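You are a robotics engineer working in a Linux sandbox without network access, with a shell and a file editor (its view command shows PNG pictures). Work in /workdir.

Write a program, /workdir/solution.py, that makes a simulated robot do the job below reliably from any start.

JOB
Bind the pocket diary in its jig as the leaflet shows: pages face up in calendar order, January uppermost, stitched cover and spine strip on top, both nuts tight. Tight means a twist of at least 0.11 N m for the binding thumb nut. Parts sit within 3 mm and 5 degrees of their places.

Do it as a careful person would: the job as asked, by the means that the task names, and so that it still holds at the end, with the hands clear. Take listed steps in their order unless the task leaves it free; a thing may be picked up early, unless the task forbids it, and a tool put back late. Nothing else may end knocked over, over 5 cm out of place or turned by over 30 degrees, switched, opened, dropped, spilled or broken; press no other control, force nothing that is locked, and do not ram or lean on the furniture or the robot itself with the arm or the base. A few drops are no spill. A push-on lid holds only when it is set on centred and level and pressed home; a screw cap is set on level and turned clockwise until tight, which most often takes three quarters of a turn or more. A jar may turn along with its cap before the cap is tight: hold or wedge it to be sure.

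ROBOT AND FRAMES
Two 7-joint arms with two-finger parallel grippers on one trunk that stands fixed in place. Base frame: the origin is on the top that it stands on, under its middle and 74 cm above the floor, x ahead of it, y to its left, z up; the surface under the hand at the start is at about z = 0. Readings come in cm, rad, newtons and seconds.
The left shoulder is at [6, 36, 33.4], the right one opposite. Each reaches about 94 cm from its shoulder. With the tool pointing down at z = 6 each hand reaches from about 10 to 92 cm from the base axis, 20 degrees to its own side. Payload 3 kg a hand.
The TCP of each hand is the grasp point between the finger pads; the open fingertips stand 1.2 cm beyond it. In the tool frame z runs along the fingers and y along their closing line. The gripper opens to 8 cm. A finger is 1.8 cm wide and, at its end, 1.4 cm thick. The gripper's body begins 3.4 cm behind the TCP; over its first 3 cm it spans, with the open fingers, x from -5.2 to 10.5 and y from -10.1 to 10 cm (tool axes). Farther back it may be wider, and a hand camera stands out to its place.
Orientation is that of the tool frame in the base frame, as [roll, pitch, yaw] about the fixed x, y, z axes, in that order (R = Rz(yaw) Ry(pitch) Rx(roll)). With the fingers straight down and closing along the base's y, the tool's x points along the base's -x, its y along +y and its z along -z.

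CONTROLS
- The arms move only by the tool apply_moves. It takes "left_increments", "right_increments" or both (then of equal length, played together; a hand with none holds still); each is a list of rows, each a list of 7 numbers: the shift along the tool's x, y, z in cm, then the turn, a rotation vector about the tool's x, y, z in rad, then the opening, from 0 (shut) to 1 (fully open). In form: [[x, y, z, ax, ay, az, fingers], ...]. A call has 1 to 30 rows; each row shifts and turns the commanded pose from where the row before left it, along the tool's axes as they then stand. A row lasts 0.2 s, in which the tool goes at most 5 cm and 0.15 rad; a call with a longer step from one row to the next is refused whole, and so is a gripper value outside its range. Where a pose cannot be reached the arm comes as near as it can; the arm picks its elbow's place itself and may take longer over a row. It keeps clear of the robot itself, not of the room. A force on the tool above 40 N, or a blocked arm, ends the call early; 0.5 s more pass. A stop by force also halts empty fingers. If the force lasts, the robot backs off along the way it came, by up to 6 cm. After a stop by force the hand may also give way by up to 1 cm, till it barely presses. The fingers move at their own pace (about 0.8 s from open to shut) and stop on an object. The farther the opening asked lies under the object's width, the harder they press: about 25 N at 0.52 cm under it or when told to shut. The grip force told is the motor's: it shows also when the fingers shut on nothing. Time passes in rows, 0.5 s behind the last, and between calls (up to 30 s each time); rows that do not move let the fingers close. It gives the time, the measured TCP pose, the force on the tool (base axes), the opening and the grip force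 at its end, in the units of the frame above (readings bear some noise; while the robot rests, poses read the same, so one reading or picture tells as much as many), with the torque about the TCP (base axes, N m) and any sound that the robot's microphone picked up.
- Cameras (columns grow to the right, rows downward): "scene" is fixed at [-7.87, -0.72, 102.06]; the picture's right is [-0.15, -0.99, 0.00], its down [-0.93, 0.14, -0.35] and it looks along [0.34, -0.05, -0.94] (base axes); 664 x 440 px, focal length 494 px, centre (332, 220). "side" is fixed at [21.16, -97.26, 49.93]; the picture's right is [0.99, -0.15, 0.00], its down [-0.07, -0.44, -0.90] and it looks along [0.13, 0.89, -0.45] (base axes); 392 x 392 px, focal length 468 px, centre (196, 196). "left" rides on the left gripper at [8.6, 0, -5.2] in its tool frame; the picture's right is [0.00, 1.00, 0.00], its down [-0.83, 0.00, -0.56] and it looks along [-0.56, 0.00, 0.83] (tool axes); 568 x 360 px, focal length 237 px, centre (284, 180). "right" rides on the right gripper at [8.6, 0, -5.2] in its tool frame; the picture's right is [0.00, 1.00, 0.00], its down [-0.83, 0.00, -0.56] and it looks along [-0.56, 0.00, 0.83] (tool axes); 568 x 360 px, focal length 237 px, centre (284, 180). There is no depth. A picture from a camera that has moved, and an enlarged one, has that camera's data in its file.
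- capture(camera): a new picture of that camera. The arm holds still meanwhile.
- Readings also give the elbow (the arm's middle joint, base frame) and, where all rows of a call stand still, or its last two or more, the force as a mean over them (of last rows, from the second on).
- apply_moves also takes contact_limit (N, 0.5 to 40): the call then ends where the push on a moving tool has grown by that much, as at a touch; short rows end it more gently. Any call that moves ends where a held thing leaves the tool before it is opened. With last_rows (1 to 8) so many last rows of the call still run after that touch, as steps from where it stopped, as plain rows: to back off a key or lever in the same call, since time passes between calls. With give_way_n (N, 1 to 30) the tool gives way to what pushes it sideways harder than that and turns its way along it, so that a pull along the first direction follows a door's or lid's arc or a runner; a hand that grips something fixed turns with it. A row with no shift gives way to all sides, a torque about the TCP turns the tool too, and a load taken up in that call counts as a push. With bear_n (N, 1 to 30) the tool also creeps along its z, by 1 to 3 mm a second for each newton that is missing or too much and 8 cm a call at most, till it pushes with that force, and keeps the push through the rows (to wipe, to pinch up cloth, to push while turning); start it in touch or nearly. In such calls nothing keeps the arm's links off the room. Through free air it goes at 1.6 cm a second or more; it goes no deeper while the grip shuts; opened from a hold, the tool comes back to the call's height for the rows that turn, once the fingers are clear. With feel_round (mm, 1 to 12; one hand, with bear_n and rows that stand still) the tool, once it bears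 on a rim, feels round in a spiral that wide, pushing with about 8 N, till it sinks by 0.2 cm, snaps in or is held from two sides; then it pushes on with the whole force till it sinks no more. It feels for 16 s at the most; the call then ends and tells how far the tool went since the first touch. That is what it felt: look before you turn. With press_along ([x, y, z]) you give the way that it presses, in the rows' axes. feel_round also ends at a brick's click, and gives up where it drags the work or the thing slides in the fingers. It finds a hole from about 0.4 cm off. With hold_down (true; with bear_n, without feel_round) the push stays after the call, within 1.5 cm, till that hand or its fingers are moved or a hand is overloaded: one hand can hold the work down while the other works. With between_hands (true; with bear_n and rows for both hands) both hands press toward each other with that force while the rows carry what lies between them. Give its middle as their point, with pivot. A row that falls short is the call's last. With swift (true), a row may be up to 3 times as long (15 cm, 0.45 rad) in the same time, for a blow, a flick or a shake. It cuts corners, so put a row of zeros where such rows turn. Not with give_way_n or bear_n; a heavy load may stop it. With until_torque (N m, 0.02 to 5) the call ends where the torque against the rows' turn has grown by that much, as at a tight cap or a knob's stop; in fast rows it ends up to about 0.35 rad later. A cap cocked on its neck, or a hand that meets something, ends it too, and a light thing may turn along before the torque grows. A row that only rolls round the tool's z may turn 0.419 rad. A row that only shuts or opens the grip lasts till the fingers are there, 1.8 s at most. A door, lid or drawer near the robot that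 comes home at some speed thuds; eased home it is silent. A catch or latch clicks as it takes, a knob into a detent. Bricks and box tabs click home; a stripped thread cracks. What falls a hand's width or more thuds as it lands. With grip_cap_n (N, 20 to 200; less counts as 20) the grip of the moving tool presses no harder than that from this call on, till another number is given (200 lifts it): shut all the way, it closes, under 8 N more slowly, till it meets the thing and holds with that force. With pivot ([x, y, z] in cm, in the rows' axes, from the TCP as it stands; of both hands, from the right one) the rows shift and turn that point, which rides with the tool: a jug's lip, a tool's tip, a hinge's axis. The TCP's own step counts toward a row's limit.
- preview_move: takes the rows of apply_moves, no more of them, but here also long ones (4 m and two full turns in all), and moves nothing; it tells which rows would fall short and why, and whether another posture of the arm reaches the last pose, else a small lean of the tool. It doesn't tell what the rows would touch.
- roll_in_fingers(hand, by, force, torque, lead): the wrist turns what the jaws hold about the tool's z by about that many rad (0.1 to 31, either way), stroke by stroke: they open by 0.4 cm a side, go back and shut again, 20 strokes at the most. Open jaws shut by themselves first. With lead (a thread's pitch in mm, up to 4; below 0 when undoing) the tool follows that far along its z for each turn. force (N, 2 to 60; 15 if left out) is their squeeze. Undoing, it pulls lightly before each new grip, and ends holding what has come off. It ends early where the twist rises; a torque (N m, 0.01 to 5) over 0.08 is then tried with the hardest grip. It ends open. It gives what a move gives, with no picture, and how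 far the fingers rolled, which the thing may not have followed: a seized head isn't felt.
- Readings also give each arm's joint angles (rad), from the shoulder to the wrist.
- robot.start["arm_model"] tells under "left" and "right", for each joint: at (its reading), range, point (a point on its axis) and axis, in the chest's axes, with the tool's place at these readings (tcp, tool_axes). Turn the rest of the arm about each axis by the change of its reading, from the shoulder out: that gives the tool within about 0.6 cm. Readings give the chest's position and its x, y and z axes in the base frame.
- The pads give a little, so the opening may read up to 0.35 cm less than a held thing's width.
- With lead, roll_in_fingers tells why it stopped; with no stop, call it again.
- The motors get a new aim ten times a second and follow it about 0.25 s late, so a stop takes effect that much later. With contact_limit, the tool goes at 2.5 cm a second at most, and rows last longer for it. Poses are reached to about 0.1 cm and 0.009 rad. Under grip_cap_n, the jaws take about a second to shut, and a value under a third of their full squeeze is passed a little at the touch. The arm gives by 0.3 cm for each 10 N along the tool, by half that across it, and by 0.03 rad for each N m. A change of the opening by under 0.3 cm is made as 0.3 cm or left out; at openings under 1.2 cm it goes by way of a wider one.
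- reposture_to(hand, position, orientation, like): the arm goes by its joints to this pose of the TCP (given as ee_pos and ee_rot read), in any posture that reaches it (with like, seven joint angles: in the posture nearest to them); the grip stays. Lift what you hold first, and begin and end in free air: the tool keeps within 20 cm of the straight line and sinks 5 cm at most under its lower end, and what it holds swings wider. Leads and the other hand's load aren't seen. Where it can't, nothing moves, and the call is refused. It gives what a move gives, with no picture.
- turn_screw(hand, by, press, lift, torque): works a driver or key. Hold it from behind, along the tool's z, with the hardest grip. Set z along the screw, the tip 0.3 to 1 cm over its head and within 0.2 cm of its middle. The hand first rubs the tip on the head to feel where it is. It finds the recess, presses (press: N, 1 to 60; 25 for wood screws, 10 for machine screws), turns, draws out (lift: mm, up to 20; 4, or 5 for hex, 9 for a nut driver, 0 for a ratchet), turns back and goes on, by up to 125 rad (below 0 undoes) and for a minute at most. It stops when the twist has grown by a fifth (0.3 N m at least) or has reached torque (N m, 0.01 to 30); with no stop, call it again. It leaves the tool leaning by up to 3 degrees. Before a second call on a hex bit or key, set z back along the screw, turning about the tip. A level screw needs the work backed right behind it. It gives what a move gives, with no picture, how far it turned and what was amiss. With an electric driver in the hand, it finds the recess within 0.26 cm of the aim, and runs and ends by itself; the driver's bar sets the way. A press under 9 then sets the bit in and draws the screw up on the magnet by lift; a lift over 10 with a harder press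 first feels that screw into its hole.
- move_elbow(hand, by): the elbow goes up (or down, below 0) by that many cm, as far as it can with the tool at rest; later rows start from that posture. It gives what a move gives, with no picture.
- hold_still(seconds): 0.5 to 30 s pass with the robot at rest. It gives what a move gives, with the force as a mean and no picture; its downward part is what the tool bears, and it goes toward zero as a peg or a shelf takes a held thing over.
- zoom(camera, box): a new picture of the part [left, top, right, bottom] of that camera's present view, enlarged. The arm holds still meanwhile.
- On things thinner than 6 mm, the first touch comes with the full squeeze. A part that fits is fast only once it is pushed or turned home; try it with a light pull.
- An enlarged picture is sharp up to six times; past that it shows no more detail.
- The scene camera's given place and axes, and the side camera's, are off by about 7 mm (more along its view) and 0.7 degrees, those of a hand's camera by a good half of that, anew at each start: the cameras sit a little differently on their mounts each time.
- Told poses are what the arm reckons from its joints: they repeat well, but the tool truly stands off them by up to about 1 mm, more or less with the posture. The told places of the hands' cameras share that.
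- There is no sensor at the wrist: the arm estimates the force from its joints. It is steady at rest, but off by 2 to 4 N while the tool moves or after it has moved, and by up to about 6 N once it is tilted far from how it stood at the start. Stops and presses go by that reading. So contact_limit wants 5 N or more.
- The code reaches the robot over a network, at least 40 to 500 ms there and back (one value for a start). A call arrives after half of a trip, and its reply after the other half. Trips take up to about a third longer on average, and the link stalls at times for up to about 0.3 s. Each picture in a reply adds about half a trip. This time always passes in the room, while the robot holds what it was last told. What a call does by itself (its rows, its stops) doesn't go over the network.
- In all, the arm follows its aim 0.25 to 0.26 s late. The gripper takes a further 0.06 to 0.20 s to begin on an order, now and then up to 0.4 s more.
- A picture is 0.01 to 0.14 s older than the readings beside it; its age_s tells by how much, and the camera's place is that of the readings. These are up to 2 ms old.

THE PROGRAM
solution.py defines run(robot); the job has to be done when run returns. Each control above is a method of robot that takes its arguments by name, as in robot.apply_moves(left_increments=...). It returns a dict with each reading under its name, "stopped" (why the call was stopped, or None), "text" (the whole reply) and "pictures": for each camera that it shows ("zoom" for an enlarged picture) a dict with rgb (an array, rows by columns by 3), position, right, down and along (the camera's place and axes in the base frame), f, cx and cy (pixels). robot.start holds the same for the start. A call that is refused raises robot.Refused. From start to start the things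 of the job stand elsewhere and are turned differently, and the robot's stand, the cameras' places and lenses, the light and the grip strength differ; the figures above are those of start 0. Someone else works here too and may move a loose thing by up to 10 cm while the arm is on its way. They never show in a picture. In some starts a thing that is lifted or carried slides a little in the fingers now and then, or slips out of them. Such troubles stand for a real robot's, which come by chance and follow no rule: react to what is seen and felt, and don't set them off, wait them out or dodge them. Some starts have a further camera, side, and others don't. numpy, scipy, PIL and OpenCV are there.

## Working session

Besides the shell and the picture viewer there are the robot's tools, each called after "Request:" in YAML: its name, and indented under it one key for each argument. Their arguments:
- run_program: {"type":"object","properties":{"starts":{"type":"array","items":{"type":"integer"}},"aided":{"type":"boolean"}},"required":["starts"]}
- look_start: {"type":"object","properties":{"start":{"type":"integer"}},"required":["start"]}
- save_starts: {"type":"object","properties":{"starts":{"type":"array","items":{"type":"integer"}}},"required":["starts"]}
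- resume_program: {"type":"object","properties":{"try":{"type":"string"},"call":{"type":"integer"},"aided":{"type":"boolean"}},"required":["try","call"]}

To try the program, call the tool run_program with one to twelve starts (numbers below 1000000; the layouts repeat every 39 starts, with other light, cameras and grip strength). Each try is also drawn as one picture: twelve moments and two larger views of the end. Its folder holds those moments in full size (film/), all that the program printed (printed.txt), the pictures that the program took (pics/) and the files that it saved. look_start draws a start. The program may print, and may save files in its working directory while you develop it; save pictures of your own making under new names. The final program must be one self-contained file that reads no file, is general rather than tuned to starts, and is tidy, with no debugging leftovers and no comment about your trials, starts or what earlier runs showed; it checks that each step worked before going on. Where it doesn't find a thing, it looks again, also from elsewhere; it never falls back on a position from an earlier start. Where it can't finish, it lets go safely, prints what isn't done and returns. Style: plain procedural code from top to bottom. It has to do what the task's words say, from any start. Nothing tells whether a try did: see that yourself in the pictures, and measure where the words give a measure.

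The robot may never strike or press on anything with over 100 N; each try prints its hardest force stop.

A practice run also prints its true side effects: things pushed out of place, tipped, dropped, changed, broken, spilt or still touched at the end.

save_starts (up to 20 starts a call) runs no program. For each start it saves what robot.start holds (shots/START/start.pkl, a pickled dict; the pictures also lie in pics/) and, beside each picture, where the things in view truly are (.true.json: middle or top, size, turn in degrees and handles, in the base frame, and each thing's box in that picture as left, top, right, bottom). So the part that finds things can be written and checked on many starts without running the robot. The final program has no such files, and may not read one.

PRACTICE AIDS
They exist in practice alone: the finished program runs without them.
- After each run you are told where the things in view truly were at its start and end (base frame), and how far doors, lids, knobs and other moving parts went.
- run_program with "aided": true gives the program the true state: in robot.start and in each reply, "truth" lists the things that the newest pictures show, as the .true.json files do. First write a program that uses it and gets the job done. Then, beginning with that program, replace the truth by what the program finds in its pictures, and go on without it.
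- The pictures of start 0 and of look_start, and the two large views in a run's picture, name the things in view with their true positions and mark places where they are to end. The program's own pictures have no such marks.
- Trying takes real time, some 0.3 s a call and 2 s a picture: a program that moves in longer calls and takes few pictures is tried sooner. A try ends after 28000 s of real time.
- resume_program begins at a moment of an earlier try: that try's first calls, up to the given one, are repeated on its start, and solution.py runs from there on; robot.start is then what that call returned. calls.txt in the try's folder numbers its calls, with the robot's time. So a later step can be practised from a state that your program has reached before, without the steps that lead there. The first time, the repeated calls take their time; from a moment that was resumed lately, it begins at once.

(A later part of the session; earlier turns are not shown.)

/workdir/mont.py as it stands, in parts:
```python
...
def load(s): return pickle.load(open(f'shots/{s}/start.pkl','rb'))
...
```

View /workdir/view/m0.png

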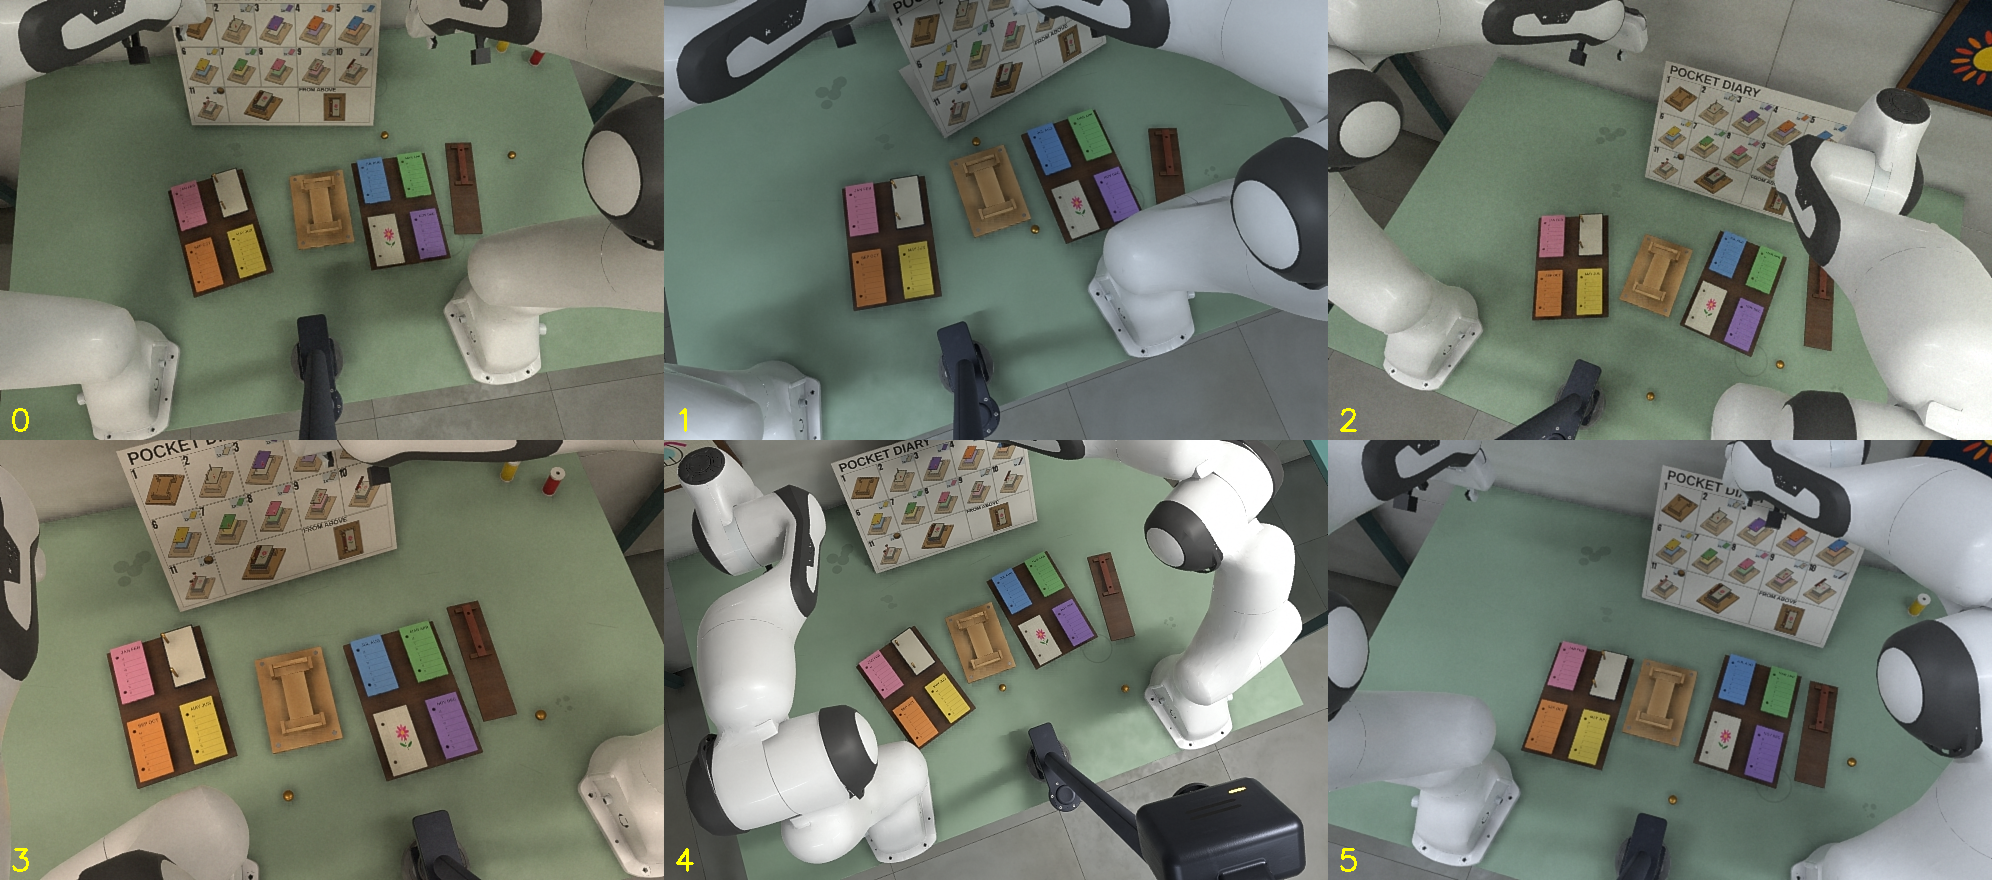

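View /workdir/view/m6.png

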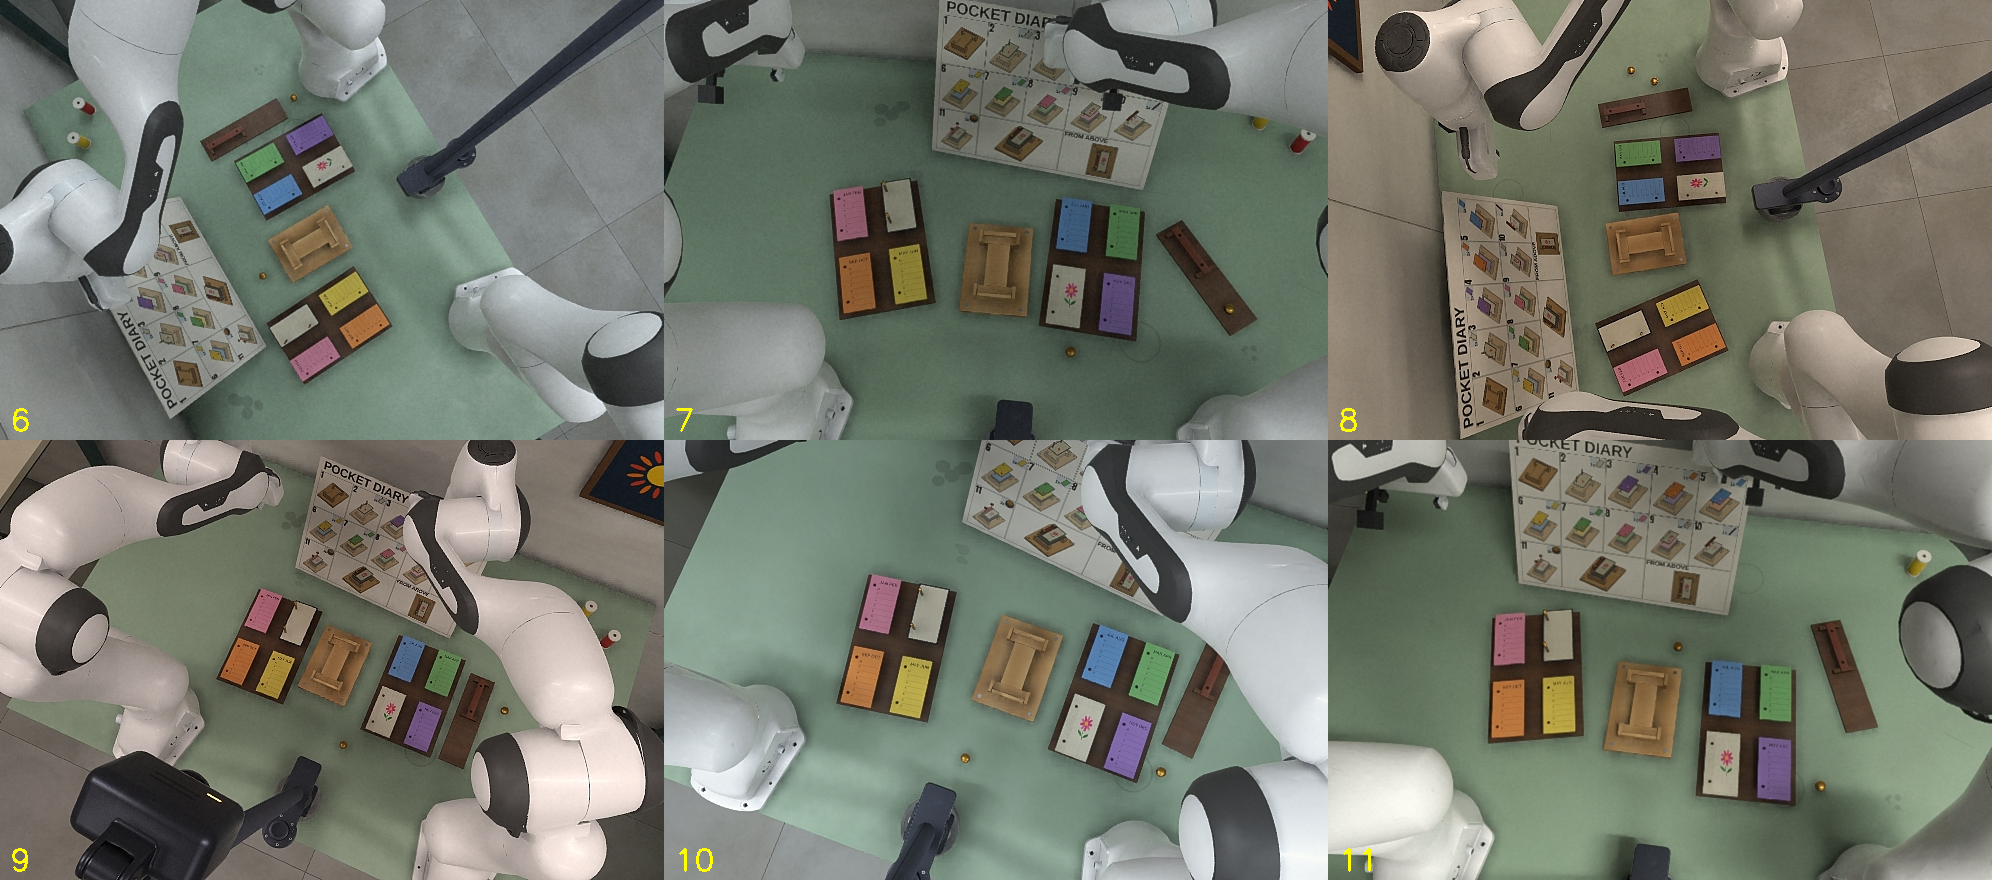

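```bash
cd /workdir; cat > stat.py <<'E'
import json,glob
for s in range(39):
    T={}
    for f in glob.glob(f'shots/{s}/pics/*.true.json'):
        for t in json.load(open(f))['things']:
            T[(t['name'],tuple(t['centre']))]=t
    o=[]
    for (n,c),t in sorted(T.items()):
        if n in('back cover','spine strip','binding thumb nut','leaflet','stitched front cover') or 'jig' in n or 'bed' in n: o.append(f"{n[:4]}{c[0]:.0f},{c[1]:.0f},{c[2]:.1f}@{t['yaw']:.0f}")
    print(s,' '.join(o))
names=set()
for f in glob.glob(f'shots/*/pics/*.true.json'):
    for t in json.load(open(f))['things']: names.add((t['name'],tuple(t['size'])))
for n in sorted(names): print(n)
E
python3 stat.py; mv stat.py stats1.py
python3 - <<'E'
from PIL import Image
import numpy as np
ims=[Image.open(f'/workdir/view/m{k}.png').resize((996,440),Image.LANCZOS) for k in (12,18,24,30,36)]
W=Image.new('RGB',(1992,1320))
for i,im in enumerate(ims): W.paste(im,((i%2)*996,(i//2)*440))
W.save('/workdir/view/rest.png')
E
```

```text
0 back37,14,4.1@-80 bind38,-50,0.6@-27 bind47,-22,0.6@-172 leaf63,-0,13.3@-98 spin37,-38,1.8@-97 stit22,-17,2.2@-89
1 back34,1,4.1@-99 bind21,-21,0.6@60 bind43,-16,0.6@33 leaf60,-28,13.3@-76 spin27,-52,1.8@-107 stit22,-30,2.2@-88
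2 back35,13,4.1@-67 bind6,-13,0.6@52 bind22,-37,0.6@53 leaf65,-14,13.3@-89 spin44,-41,1.8@-81 stit28,-18,2.2@-94
3 back43,33,4.1@-84 bind16,20,0.6@-22 bind20,-25,0.6@144 leaf64,12,13.3@-85 spin37,-18,1.8@-90 stit20,0,2.2@-86
4 back34,21,4.1@-73 bind9,-23,0.6@-8 bind19,4,0.6@-41 leaf66,2,13.3@-91 spin37,-29,1.8@-97 stit27,-8,2.2@-82
5 back34,17,4.1@-89 bind13,-2,0.6@-140 bind29,-35,0.6@-67 leaf64,-6,13.3@-93 spin38,-28,1.8@-90 stit26,-9,2.2@-93
6 back44,15,4.1@-87 bind17,-34,0.6@-76 bind45,1,0.6@28 leaf63,-5,13.3@-89 spin37,-33,1.8@-90 stit19,-14,2.2@-91
7 back42,24,4.1@-74 bind18,-9,0.6@144 bind28,-36,1.2@49 leaf62,-2,13.3@-97 spin38,-30,1.8@-55 stit27,-8,2.2@-94
8 back39,23,4.1@-76 bind24,-34,0.6@136 bind29,-37,0.6@132 leaf60,14,13.3@-90 spin32,-27,1.8@-88 stit17,-6,2.2@-94
9 back37,17,4.1@-88 bind15,-4,0.6@107 bind37,-35,0.6@-135 leaf60,3,13.3@-93 spin37,-28,1.8@-90 stit25,-10,2.2@-89
10 back35,14,4.1@-82 bind13,-2,0.6@-108 bind22,-36,0.6@-120 leaf62,-8,13.3@-96 spin43,-39,1.8@-97 stit25,-19,2.2@-91
11 back43,23,4.1@-78 bind22,-27,0.6@117 bind45,0,0.6@-95 leaf63,12,13.3@-93 spin48,-29,1.8@-72 stit23,-10,2.2@-88
12 back40,20,4.1@-94 bind17,-25,0.6@-51 bind37,-37,0.6@-30 leaf63,4,13.3@-89 spin37,-28,1.8@-90 stit28,-10,2.2@-81
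13 back26,9,4.1@-92 bind5,-20,0.6@108 bind19,-2,0.6@83 leaf64,-8,13.3@-91 spin46,-40,1.8@-69 stit29,-20,2.2@-90
14 back25,15,4.1@-83 bind9,-20,0.6@39 bind11,-24,0.6@80 leaf58,-10,13.3@-91 spin33,-33,1.8@-83 stit23,-14,2.2@-88
15 back38,21,4.1@-83 bind20,2,0.6@10 bind40,-35,0.6@-166 leaf62,-5,13.3@-99 spin35,-29,1.8@-94 stit18,-10,2.2@-84
16 back38,25,4.1@-118 bind27,-30,0.6@-137 bind41,-5,0.6@12 leaf62,2,13.3@-88 spin36,-22,1.8@-89 stit16,-0,2.2@-103
17 back27,13,4.1@-82 bind13,-2,0.6@-5 bind34,-45,0.6@-47 leaf62,-1,13.3@-88 spin32,-35,1.8@-96 stit23,-13,2.2@-93
18 back37,22,4.1@-88 bind16,14,0.6@-107 bind20,-28,0.6@-20 leaf62,21,13.3@-85 spin29,-22,1.8@-92 stit25,-2,2.2@-90
19 back36,21,4.1@-95 bind27,-25,0.9@169 bind48,-24,0.6@-100 leaf65,8,13.3@-90 spin37,-30,1.8@-99 stit27,-7,2.2@-94
20 back40,19,4.1@-82 bind6,-23,0.6@12 bind47,-33,0.6@-107 leaf63,16,13.3@-82 spin37,-28,1.8@-90 stit23,-6,2.2@-105
21 back30,11,4.1@-70 bind29,-43,0.9@12 bind30,-49,0.6@173 leaf60,-2,13.3@-87 spin36,-40,1.8@-91 stit27,-18,2.2@-96
22 back30,10,4.1@-84 bind21,-50,0.6@-42 bind38,-44,0.6@78 leaf65,1,13.3@-91 spin37,-38,1.8@-90 stit21,-18,2.2@-88
23 back36,18,4.1@-78 bind2,-21,0.6@-66 bind28,-40,0.6@-63 leaf58,4,13.3@-82 spin32,-33,1.8@-90 stit21,-14,2.2@-86
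24 back41,14,4.1@-100 bind13,-18,0.6@24 bind37,-43,0.6@170 leaf63,1,13.3@-90 spin37,-33,1.8@-90 stit24,-15,2.2@-82
25 back39,18,4.1@-102 bind9,-21,0.6@-167 bind16,-3,0.6@108 leaf62,-4,13.3@-89 spin39,-27,1.8@-81 stit28,-7,2.2@-90
26 back30,10,4.1@-122 bind42,-42,0.6@-126 bind43,-50,0.6@4 leaf61,4,13.3@-89 spin33,-38,1.8@-90 stit22,-18,2.2@-95
27 back39,29,4.1@-115 bind7,-15,0.6@95 bind48,12,0.6@-85 leaf65,14,13.3@-91 spin42,-20,1.8@-87 stit18,4,2.2@-98
28 back36,-8,4.1@-80 bind14,-53,0.6@131 bind50,-36,0.6@116 leaf64,-31,13.3@-89 spin40,-57,1.8@-82 stit24,-36,2.2@-97
29 back39,-4,4.1@-61 bind10,-56,0.6@-54 bind26,-61,1.2@-124 leaf61,-30,13.3@-84 spin41,-62,1.8@-101 stit24,-40,2.2@-87
30 back31,11,4.1@-74 bind8,-2,0.6@51 bind51,-24,0.6@-59 leaf64,-8,13.3@-89 spin40,-40,1.8@-87 stit23,-19,2.2@-88
31 back35,12,4.1@-80 bind11,-24,0.6@-63 bind28,-34,0.6@-18 leaf58,2,13.3@-92 spin34,-42,1.8@-91 stit24,-18,2.2@-88
32 back42,32,4.1@-63 bind28,-30,0.6@145 bind52,-19,0.6@-115 leaf61,14,13.3@-91 spin33,-22,1.8@-89 stit18,-0,2.2@-102
33 back27,-12,4.1@-104 bind12,-54,0.6@64 bind36,-68,0.6@-38 leaf58,-27,13.3@-94 spin37,-58,1.8@-90 stit26,-39,2.2@-93
34 back37,23,4.1@-67 bind26,-32,0.9@-143 bind38,-34,0.8@-101 leaf58,3,13.3@-89 spin41,-29,1.8@-65 stit22,-8,2.2@-92
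35 back29,7,4.1@-90 bind33,-48,0.6@108 bind37,-43,1.2@-18 leaf59,5,13.3@-92 spin44,-40,1.8@-84 stit23,-20,2.2@-89
36 back36,19,4.1@-120 bind28,-34,0.9@-111 bind48,-19,0.6@-16 leaf66,3,13.3@-90 spin40,-30,1.8@-88 stit23,-8,2.2@-89
37 back43,23,4.1@-77 bind10,0,0.6@131 bind39,-37,0.6@123 leaf63,7,13.3@-85 spin37,-28,1.8@-90 stit25,-9,2.2@-94
38 back36,16,4.1@-105 bind42,-5,0.6@92 bind43,-12,0.6@4 leaf58,-2,13.3@-94 spin32,-35,1.8@-73 stit20,-12,2.2@-93
('back cover', (5.8, 10.8, 4.2))
('binding thumb nut', (1.8, 1.8, 1.2))
('blue page block', (5.5, 10.4, 0.4))
('cotton reel', (2.8, 2.7, 5.6))
('gathering board', (17.0, 25.0, 2.0))
('green page block', (5.5, 10.4, 0.4))
('leaflet', (42.0, 19.3, 26.5))
('orange page block', (5.5, 10.4, 0.4))
('pink page block', (5.5, 10.4, 0.4))
('purple page block', (5.5, 10.4, 0.4))
('spine strip', (1.5, 10.0, 0.4))
('stitched front cover', (5.8, 10.8, 0.3))
('strip rest', (6.0, 22.0, 1.6))
('yellow page block', (5.5, 10.4, 0.4))
```

View /workdir/view/rest.png

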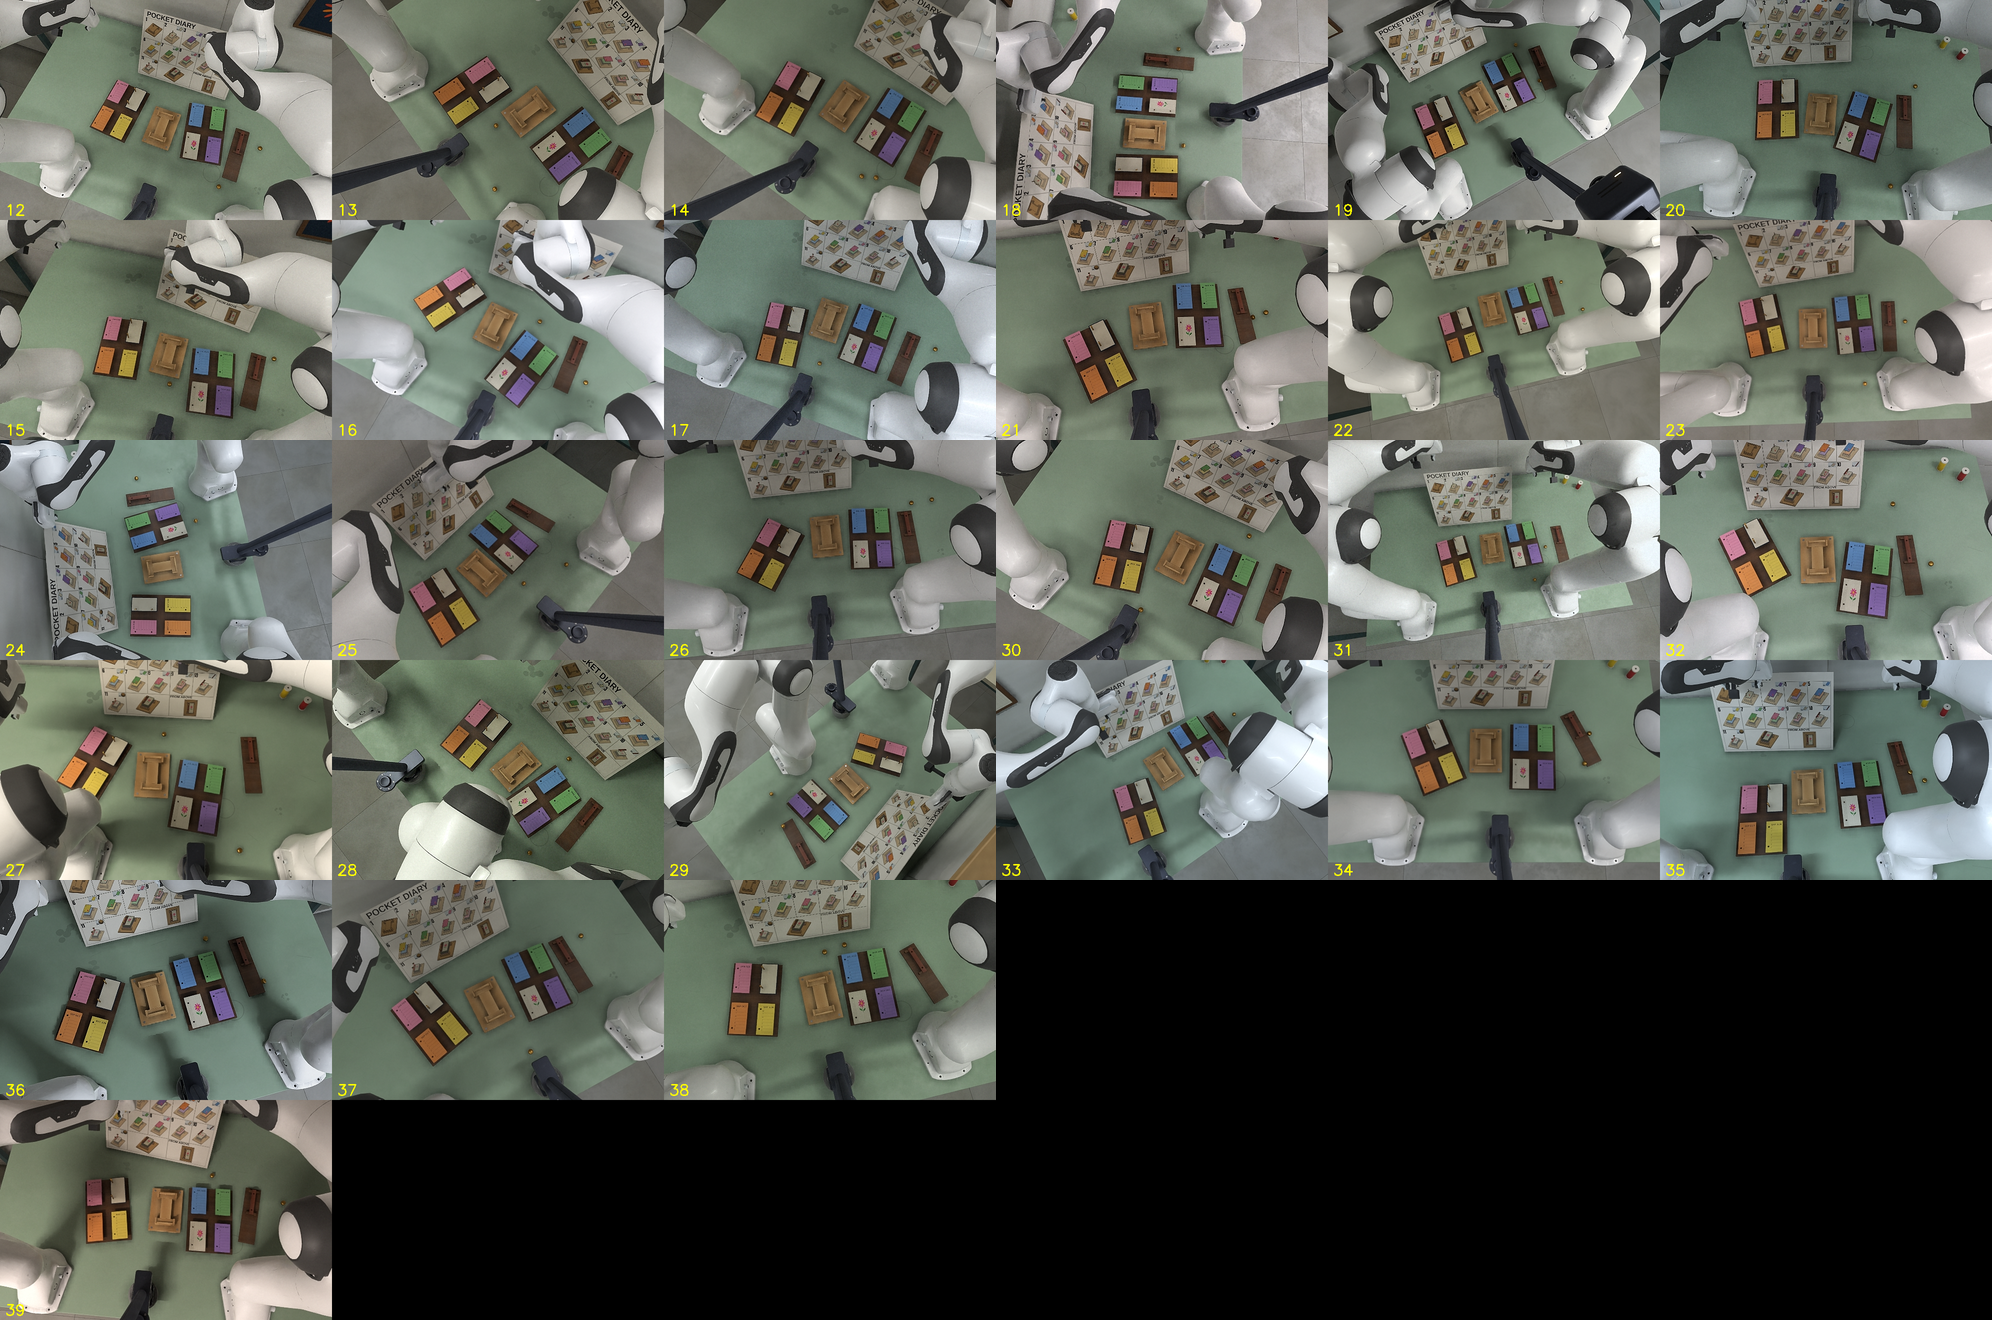

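```bash
cd /workdir; cat > solution.py <<'E'
import numpy as np, pickle
from scipy.spatial.transform import Rotation as Rot
from PIL import Image
def pose(r,h): return np.array(r[h+'_ee_pos']), Rot.from_euler('xyz',r[h+'_ee_rot']).as_matrix()
def down(yaw,tilt=0): return Rot.from_euler('z',yaw,degrees=True).as_matrix()@Rot.from_euler('y',tilt,degrees=True).as_matrix()@np.diag([-1.,1,-1])
def run(robot):
    last=[robot.start]
    def go(h,p,R,g=1):
        p0,R0=pose(last[0],h); p=np.array(p,float)
        rv=Rot.from_matrix(R0.T@R).as_rotvec()
        n=int(max(np.linalg.norm(p-p0)/4,np.linalg.norm(rv)/.14))+1
        rows=[];Rc=R0
        for i in range(n):
            rows.append(list(Rc.T@(p-p0)/n)+list(rv/n)+[g]); Rc=Rc@Rot.from_rotvec(rv/n).as_matrix()
        r=robot.apply_moves(**{h+'_increments':rows}); last[0]=r
        print(r['text'], list(r['pictures']))
        return r
    k=[0]
    def save(r,name):
        for c,p in r['pictures'].items():
            print(name,c,p['rgb'].shape,p['f'],p['cx'],p['cy'])
            Image.fromarray(p['rgb']).save(f'x_{name}_{c}.png')
        pickle.dump(r,open(f'x_{name}.pkl','wb'))
    r=robot.zoom(camera='scene',box=[172,0,381,126]);print(r['text']);save(r,'leaf')
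    save(robot.zoom(camera='scene',box=[270,160,380,260]),'jig')
    save(robot.zoom(camera='side',box=[100,140,290,330]),'side')
    go('left',[40,20,30],down(0))
    go('left',[45,-1,33],down(0,-10))
    r=robot.capture(camera='left');print(r['text']);save(r,'leafhand')
    save(robot.zoom(camera='left',box=[60,40,290,330]),'leafhandA')
    save(robot.zoom(camera='left',box=[280,40,510,330]),'leafhandB')
    go('left',[35,15,25],down(0))
    go('left',[37.4,14.1,10],down(10))
    save(robot.capture(camera='left'),'back')
    save(robot.zoom(camera='left',box=[190,100,380,290]),'backz')
    go('left',[37.4,14.1,13],down(90))
    save(robot.capture(camera='left'),'back2')
    save(robot.zoom(camera='left',box=[170,100,400,290]),'back2z')
    go('left',[37.4,30,30],down(0))
    go('right',[32,-5,15],down(0))
    save(robot.capture(camera='right'),'jigh')
    save(robot.zoom(camera='right',box=[170,50,400,280]),'jighz')
    go('right',[32,-5,12],down(-90))
    save(robot.capture(camera='right'),'jigh2')
    save(robot.zoom(camera='right',box=[150,70,420,280]),'jigh2z')
    go('right',[37.3,-37.5,12],down(-90))
    go('right',[37.3,-37.5,7],down(-90))
    save(robot.capture(camera='right'),'strip')
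    save(robot.zoom(camera='right',box=[170,110,400,260]),'stripz')
    go('right',[38.3,-49.5,8],down(0))
    go('right',[38.3,-49.5,4],down(0))
    save(robot.capture(camera='right'),'nut')
    save(robot.zoom(camera='right',box=[237,180,331,270]),'nutz')
    go('right',[38.3,-49.5,12],down(0))
    go('right',[36.1,-26.2,8],down(0))
    save(robot.capture(camera='right'),'page')
    save(robot.zoom(camera='right',box=[190,80,380,290]),'pagez')
    go('right',[36.1,-26.2,8],down(0),0)
    save(robot.capture(camera='right'),'shut')
    save(robot.zoom(camera='right',box=[220,230,350,360]),'shutz')
E
```

```text
(no output)
```

Request:
run_program:
  starts: [0]
  aided: true

```text
start 0: the program ran to its end; ended at 47 s after 37 calls; force stops 0; side effects: none; picture: runs/004_start0/film.png
truly, at the start (base frame, cm): back cover middle [37.4, 14.1, 4.1], turned -80.0 degrees; purple page block middle [22.3, -26.4, 2.2], turned -89.0 degrees; orange page block middle [22.2, 20.5, 2.2], turned -80.0 degrees; blue page block middle [35.9, -17.2, 2.2], turned -89.0 degrees; yellow page block middle [23.9, 11.6, 2.2], turned -80.0 degrees; green page block middle [36.1, -26.2, 2.2], turned -89.0 degrees; pink page block middle [35.8, 23.0, 2.2], turned -80.0 degrees; stitched front cover middle [22.1, -17.4, 2.2], turned -89.0 degrees; spine strip middle [37.3, -37.5, 1.8], turned -97.0 degrees; binding thumb nut middle [47.4, -21.9, 0.6], turned -172.0 degrees; binding thumb nut middle [38.3, -49.5, 0.6], turned -27.0 degrees; strip rest middle [32.3, -36.9, 0.8], turned -97.0 degrees; leaflet middle [63.0, -0.4, 13.3], turned -98.0 degrees; gathering board middle [29.1, -21.8, 1.0], turned -89.0 degrees; cotton reel middle [67.6, -55.0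, 2.8], turned -90.0 degrees; cotton reel middle [62.6, -62.0, 2.8], turned -90.0 degrees
truly, at the end (base frame, cm): back cover middle [37.4, 14.1, 4.1], turned -80.0 degrees; purple page block middle [22.3, -26.4, 2.2], turned -89.0 degrees; orange page block middle [22.2, 20.5, 2.2], turned -80.0 degrees; blue page block middle [35.9, -17.2, 2.2], turned -89.0 degrees; yellow page block middle [23.9, 11.6, 2.2], turned -80.0 degrees; green page block middle [36.1, -26.2, 2.2], turned -89.0 degrees; pink page block middle [35.8, 23.0, 2.2], turned -80.0 degrees; stitched front cover middle [22.1, -17.4, 2.2], turned -89.0 degrees; spine strip middle [37.3, -37.5, 1.8], turned -97.0 degrees; binding thumb nut middle [47.4, -21.9, 0.6], turned -172.0 degrees; binding thumb nut middle [38.3, -49.5, 0.6], turned -27.0 degrees; gathering board middle [29.1, -21.8, 1.0], turned -89.0 degrees; strip rest middle [32.3, -36.9, 0.8], turned -97.0 degrees; gathering board middle [29.8, 17.2, 1.0], turned -80.0 degrees; leaflet middle [63.0, -0.4, 13.3], turned -98.0 degrees; cotton reel middle [67.6, -55.0, 2.8], turned -90.0 degrees
, 568, 3) 236.9 284.0 180.0
nutz zoom (360, 568, 3) 947.5 284.0 0.0
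clock: 41.0
left_ee_pos: [37.43, 29.92, 30.11]
left_ee_rot: [3.142, 0.004, -3.14]
left_force: [0.0, 1.0, -0.5]
left_wrist_torque: [-0.02, -0.09, 0.01]
left_width: 8.0
left_gripper_force: 0.0
left_joint angles: [0.059, -0.714, 0.129, 2.801, 0.098, 1.049, 0.112]
left_elbow: [-8.49, 35.8, 62.7]
right_ee_pos: [38.33, -49.47, 11.97]
right_ee_rot: [-3.14, -0.002, 3.14]
right_force: [-0.3, -0.8, 0.3]
right_wrist_torque: [0.07, 0.05, 0.03]
right_width: 8.0
right_gripper_force: 0.0
right_joint angles: [-1.625, -0.365, 1.419, 2.829, 0.801, 0.511, -0.948]
right_elbow: [14.69, -26.3, 63.42]
right joints allow a turn about the tool's z of: [3.316, -3.142]
chest position: [0.01, -0.01, 33.4]
chest axes: [[1.0, -0.0001, 0.0], [0.0001, 1.0, 0.0], [0.0, 0.0, 1.0]] []
clock: 43.0
left_ee_pos: [37.43, 29.94, 30.11]
left_ee_rot: [3.142, 0.005, -3.14]
left_force: [0.1, 1.2, -0.7]
left_wrist_torque: [-0.04, -0.07, 0.01]
left_width: 8.0
left_gripper_force: 0.0
left_joint angles: [0.059, -0.714, 0.129, 2.801, 0.098, 1.047, 0.112]
left_elbow: [-8.5, 35.82, 62.61]
right_ee_pos: [36.03, -26.2, 8.04]
right_ee_rot: [-3.14, 0.0, -3.14]
right_force: [-0.4, -1.2, 1.4]
right_wrist_torque: [-0.01, -0.13, 0.06]
right_width: 8.0
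right_gripper_force: 0.1
right_joint angles: [-1.107, -0.431, 1.731, 2.873, 1.161, 0.464, -0.482]
right_elbow: [6.78, -19.5, 61.6]
right joints allow a turn about the tool's z of: [2.618, -3.84]
chest position: [0.01, 0.0, 33.4]
chest axes: [[1.0, 0.0, 0.0], [0.0, 1.0, 0.0], [0.0, 0.0, 1.0]] []
page right (360, 568, 3) 236.9 284.0 180.0
pagez zoom (360, 568, 3) 406.1 282.3 171.4
clock: 45.6
left_ee_pos: [37.44, 29.93, 30.11]
left_ee_rot: [3.142, 0.005, -3.14]
left_force: [0.0, 1.0, -0.6]
left_wrist_torque: [-0.03, -0.07, 0.0]
left_width: 8.0
left_gripper_force: 0.0
left_joint angles: [0.059, -0.714, 0.129, 2.801, 0.098, 1.047, 0.112]
left_elbow: [-8.52, 35.79, 62.68]
right_ee_pos: [36.15, -26.23, 8.03]
right_ee_rot: [3.14, 0.001, -3.138]
right_force: [0.1, -0.6, 1.5]
right_wrist_torque: [-0.04, 0.0, 0.03]
right_width: 0.0
right_gripper_force: 19.8
right_joint angles: [-1.115, -0.428, 1.731, 2.869, 1.161, 0.464, -0.487]
right_elbow: [7.01, -19.59, 61.6]
right joints allow a turn about the tool's z of: [2.618, -3.84]
chest position: [0.01, 0.0, 33.4]
chest axes: [[1.0, 0.0, 0.0], [0.0, 1.0, 0.0], [0.0, 0.0, 1.0]] []
shut right (360, 568, 3) 236.9 284.0 180.0
shutz zoom (360, 568, 3) 655.9 281.2 -138.5
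```

```bash
cd /workdir; ls runs/004_start0 runs/004_start0/pics; cat runs/004_start0/calls.txt | head -20; head -30 runs/004_start0/printed.txt; cat > grid.py <<'E'
import sys
from PIL import Image
def grid(files,out,cols=2,scale=1):
    ims=[Image.open(f).convert('RGB') for f in files]
    if scale!=1: ims=[i.resize((int(i.width*scale),int(i.height*scale)),Image.LANCZOS) for i in ims]
    w=max(i.width for i in ims);h=max(i.height for i in ims)
    rows=(len(ims)+cols-1)//cols
    W=Image.new('RGB',(w*cols,h*rows))
    for k,i in enumerate(ims): W.paste(i,((k%cols)*w,(k//cols)*h))
    W.save(out)
if __name__=='__main__':
    grid(sys.argv[4:],sys.argv[1],int(sys.argv[2]),float(sys.argv[3]))
E
cd runs/004_start0; python3 ../../grid.py ../../view/a.png 2 1.4 x_leaf_zoom.png x_jig_zoom.png x_leafhandA_zoom.png x_leafhandB_zoom.png;  python3 ../../grid.py ../../view/b.png 3 1.15 x_back_left.png x_backz_zoom.png x_back2z_zoom.png x_jighz_zoom.png x_jigh2z_zoom.png x_stripz_zoom.png x_nutz_zoom.png x_pagez_zoom.png x_shutz_zoom.png
```

```text
runs/004_start0:
calls.txt
film
film.png
pics
printed.txt
solution.py
x_back.pkl
x_back2.pkl
x_back2_left.png
x_back2z.pkl
x_back2z_zoom.png
x_back_left.png
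x_backz.pkl
x_backz_zoom.png
x_jig.pkl
x_jig_zoom.png
x_jigh.pkl
x_jigh2.pkl
x_jigh2_right.png
x_jigh2z.pkl
x_jigh2z_zoom.png
x_jigh_right.png
x_jighz.pkl
x_jighz_zoom.png
x_leaf.pkl
x_leaf_zoom.png
x_leafhand.pkl
x_leafhandA.pkl
x_leafhandA_zoom.png
x_leafhandB.pkl
x_leafhandB_zoom.png
x_leafhand_left.png
x_nut.pkl
x_nut_right.png
x_nutz.pkl
x_nutz_zoom.png
x_page.pkl
x_page_right.png
x_pagez.pkl
x_pagez_zoom.png
x_shut.pkl
x_shut_right.png
x_shutz.pkl
x_shutz_zoom.png
x_side.pkl
x_side_zoom.png
x_strip.pkl
x_strip_right.png
x_stripz.pkl
x_stripz_zoom.png

runs/004_start0/pics:
000_left.json
000_left.png
000_right.json
000_right.png
000_scene.json
000_scene.png
000_side.json
000_side.png
001_zoom.json
001_zoom.png
002_zoom.json
002_zoom.png
003_zoom.json
003_zoom.png
007_left.json
007_left.png
008_zoom.json
008_zoom.png
009_zoom.json
009_zoom.png
013_left.json
013_left.png
014_zoom.json
014_zoom.png
016_left.json
016_left.png
017_zoom.json
017_zoom.png
022_right.json
022_right.png
023_zoom.json
023_zoom.png
026_right.json
026_right.png
027_zoom.json
027_zoom.png
030_right.json
030_right.png
032_zoom.json
032_zoom.png
036_right.json
036_right.png
037_zoom.json
037_zoom.png
040_right.json
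040_right.png
041_zoom.json
041_zoom.png
044_right.json
044_right.png
045_zoom.json
045_zoom.png
1 0.2 s zoom
2 0.8 s zoom
3 1.4 s zoom
4 3.3 s apply_moves
5 5.3 s apply_moves
6 5.7 s capture
7 6.2 s zoom
8 6.7 s zoom
9 8.9 s apply_moves
10 10.6 s apply_moves
11 10.9 s capture
12 11.4 s zoom
13 14.8 s apply_moves
14 15.1 s capture
15 15.7 s zoom
16 19.1 s apply_moves
17 21.8 s apply_moves
18 22.1 s capture
19 22.7 s zoom
20 27.9 s apply_moves
3.18 times; it has an f, cx and cy of its own
leaf zoom (440, 664, 3) 1569.2 508.3 698.9
jig zoom (440, 664, 3) 2173.3 362.8 264.0
side zoom (392, 392, 3) 965.0 198.1 115.5
clock: 3.3
left_ee_pos: [39.98, 20.0, 29.99]
left_ee_rot: [-3.142, 0.002, -3.14]
left_force: [0.8, 1.3, 0.4]
left_wrist_torque: [-0.06, 0.08, -0.05]
left_width: 8.0
left_gripper_force: 0.0
left_joint angles: [0.284, -0.501, 0.152, 2.655, 0.086, 0.983, 0.372]
left_elbow: [-2.09, 37.11, 64.99]
right_ee_pos: [50.27, -33.07, 27.69]
right_ee_rot: [-3.141, 0.0, 3.142]
right_force: [-0.2, -1.0, 0.4]
right_wrist_torque: [0.06, -0.02, 0.04]
right_width: 8.0
right_gripper_force: 0.1
right_joint angles: [-0.014, -0.241, 0.079, 2.489, 0.023, 0.894, 0.047]
right_elbow: [6.5, -35.42, 66.1]
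left joints allow a turn about the tool's z of: [4.887, -2.269]
chest position: [-0.0, 0.0, 33.4]
chest axes: [[1.0, 0.0001, 0.0], [-0.0001, 1.0, 0.0], [0.0, 0.0, 1.0]] []
clock: 5.3
left_ee_pos: [45.01, -1.09, 32.99]
left_ee_rot: [-3.141, 0.169, 3.14]
left_force: [1.2, 0.7, -1.0]
left_wrist_torque: [-0.03, 0.15, -0.02]
left_width: 8.0
```

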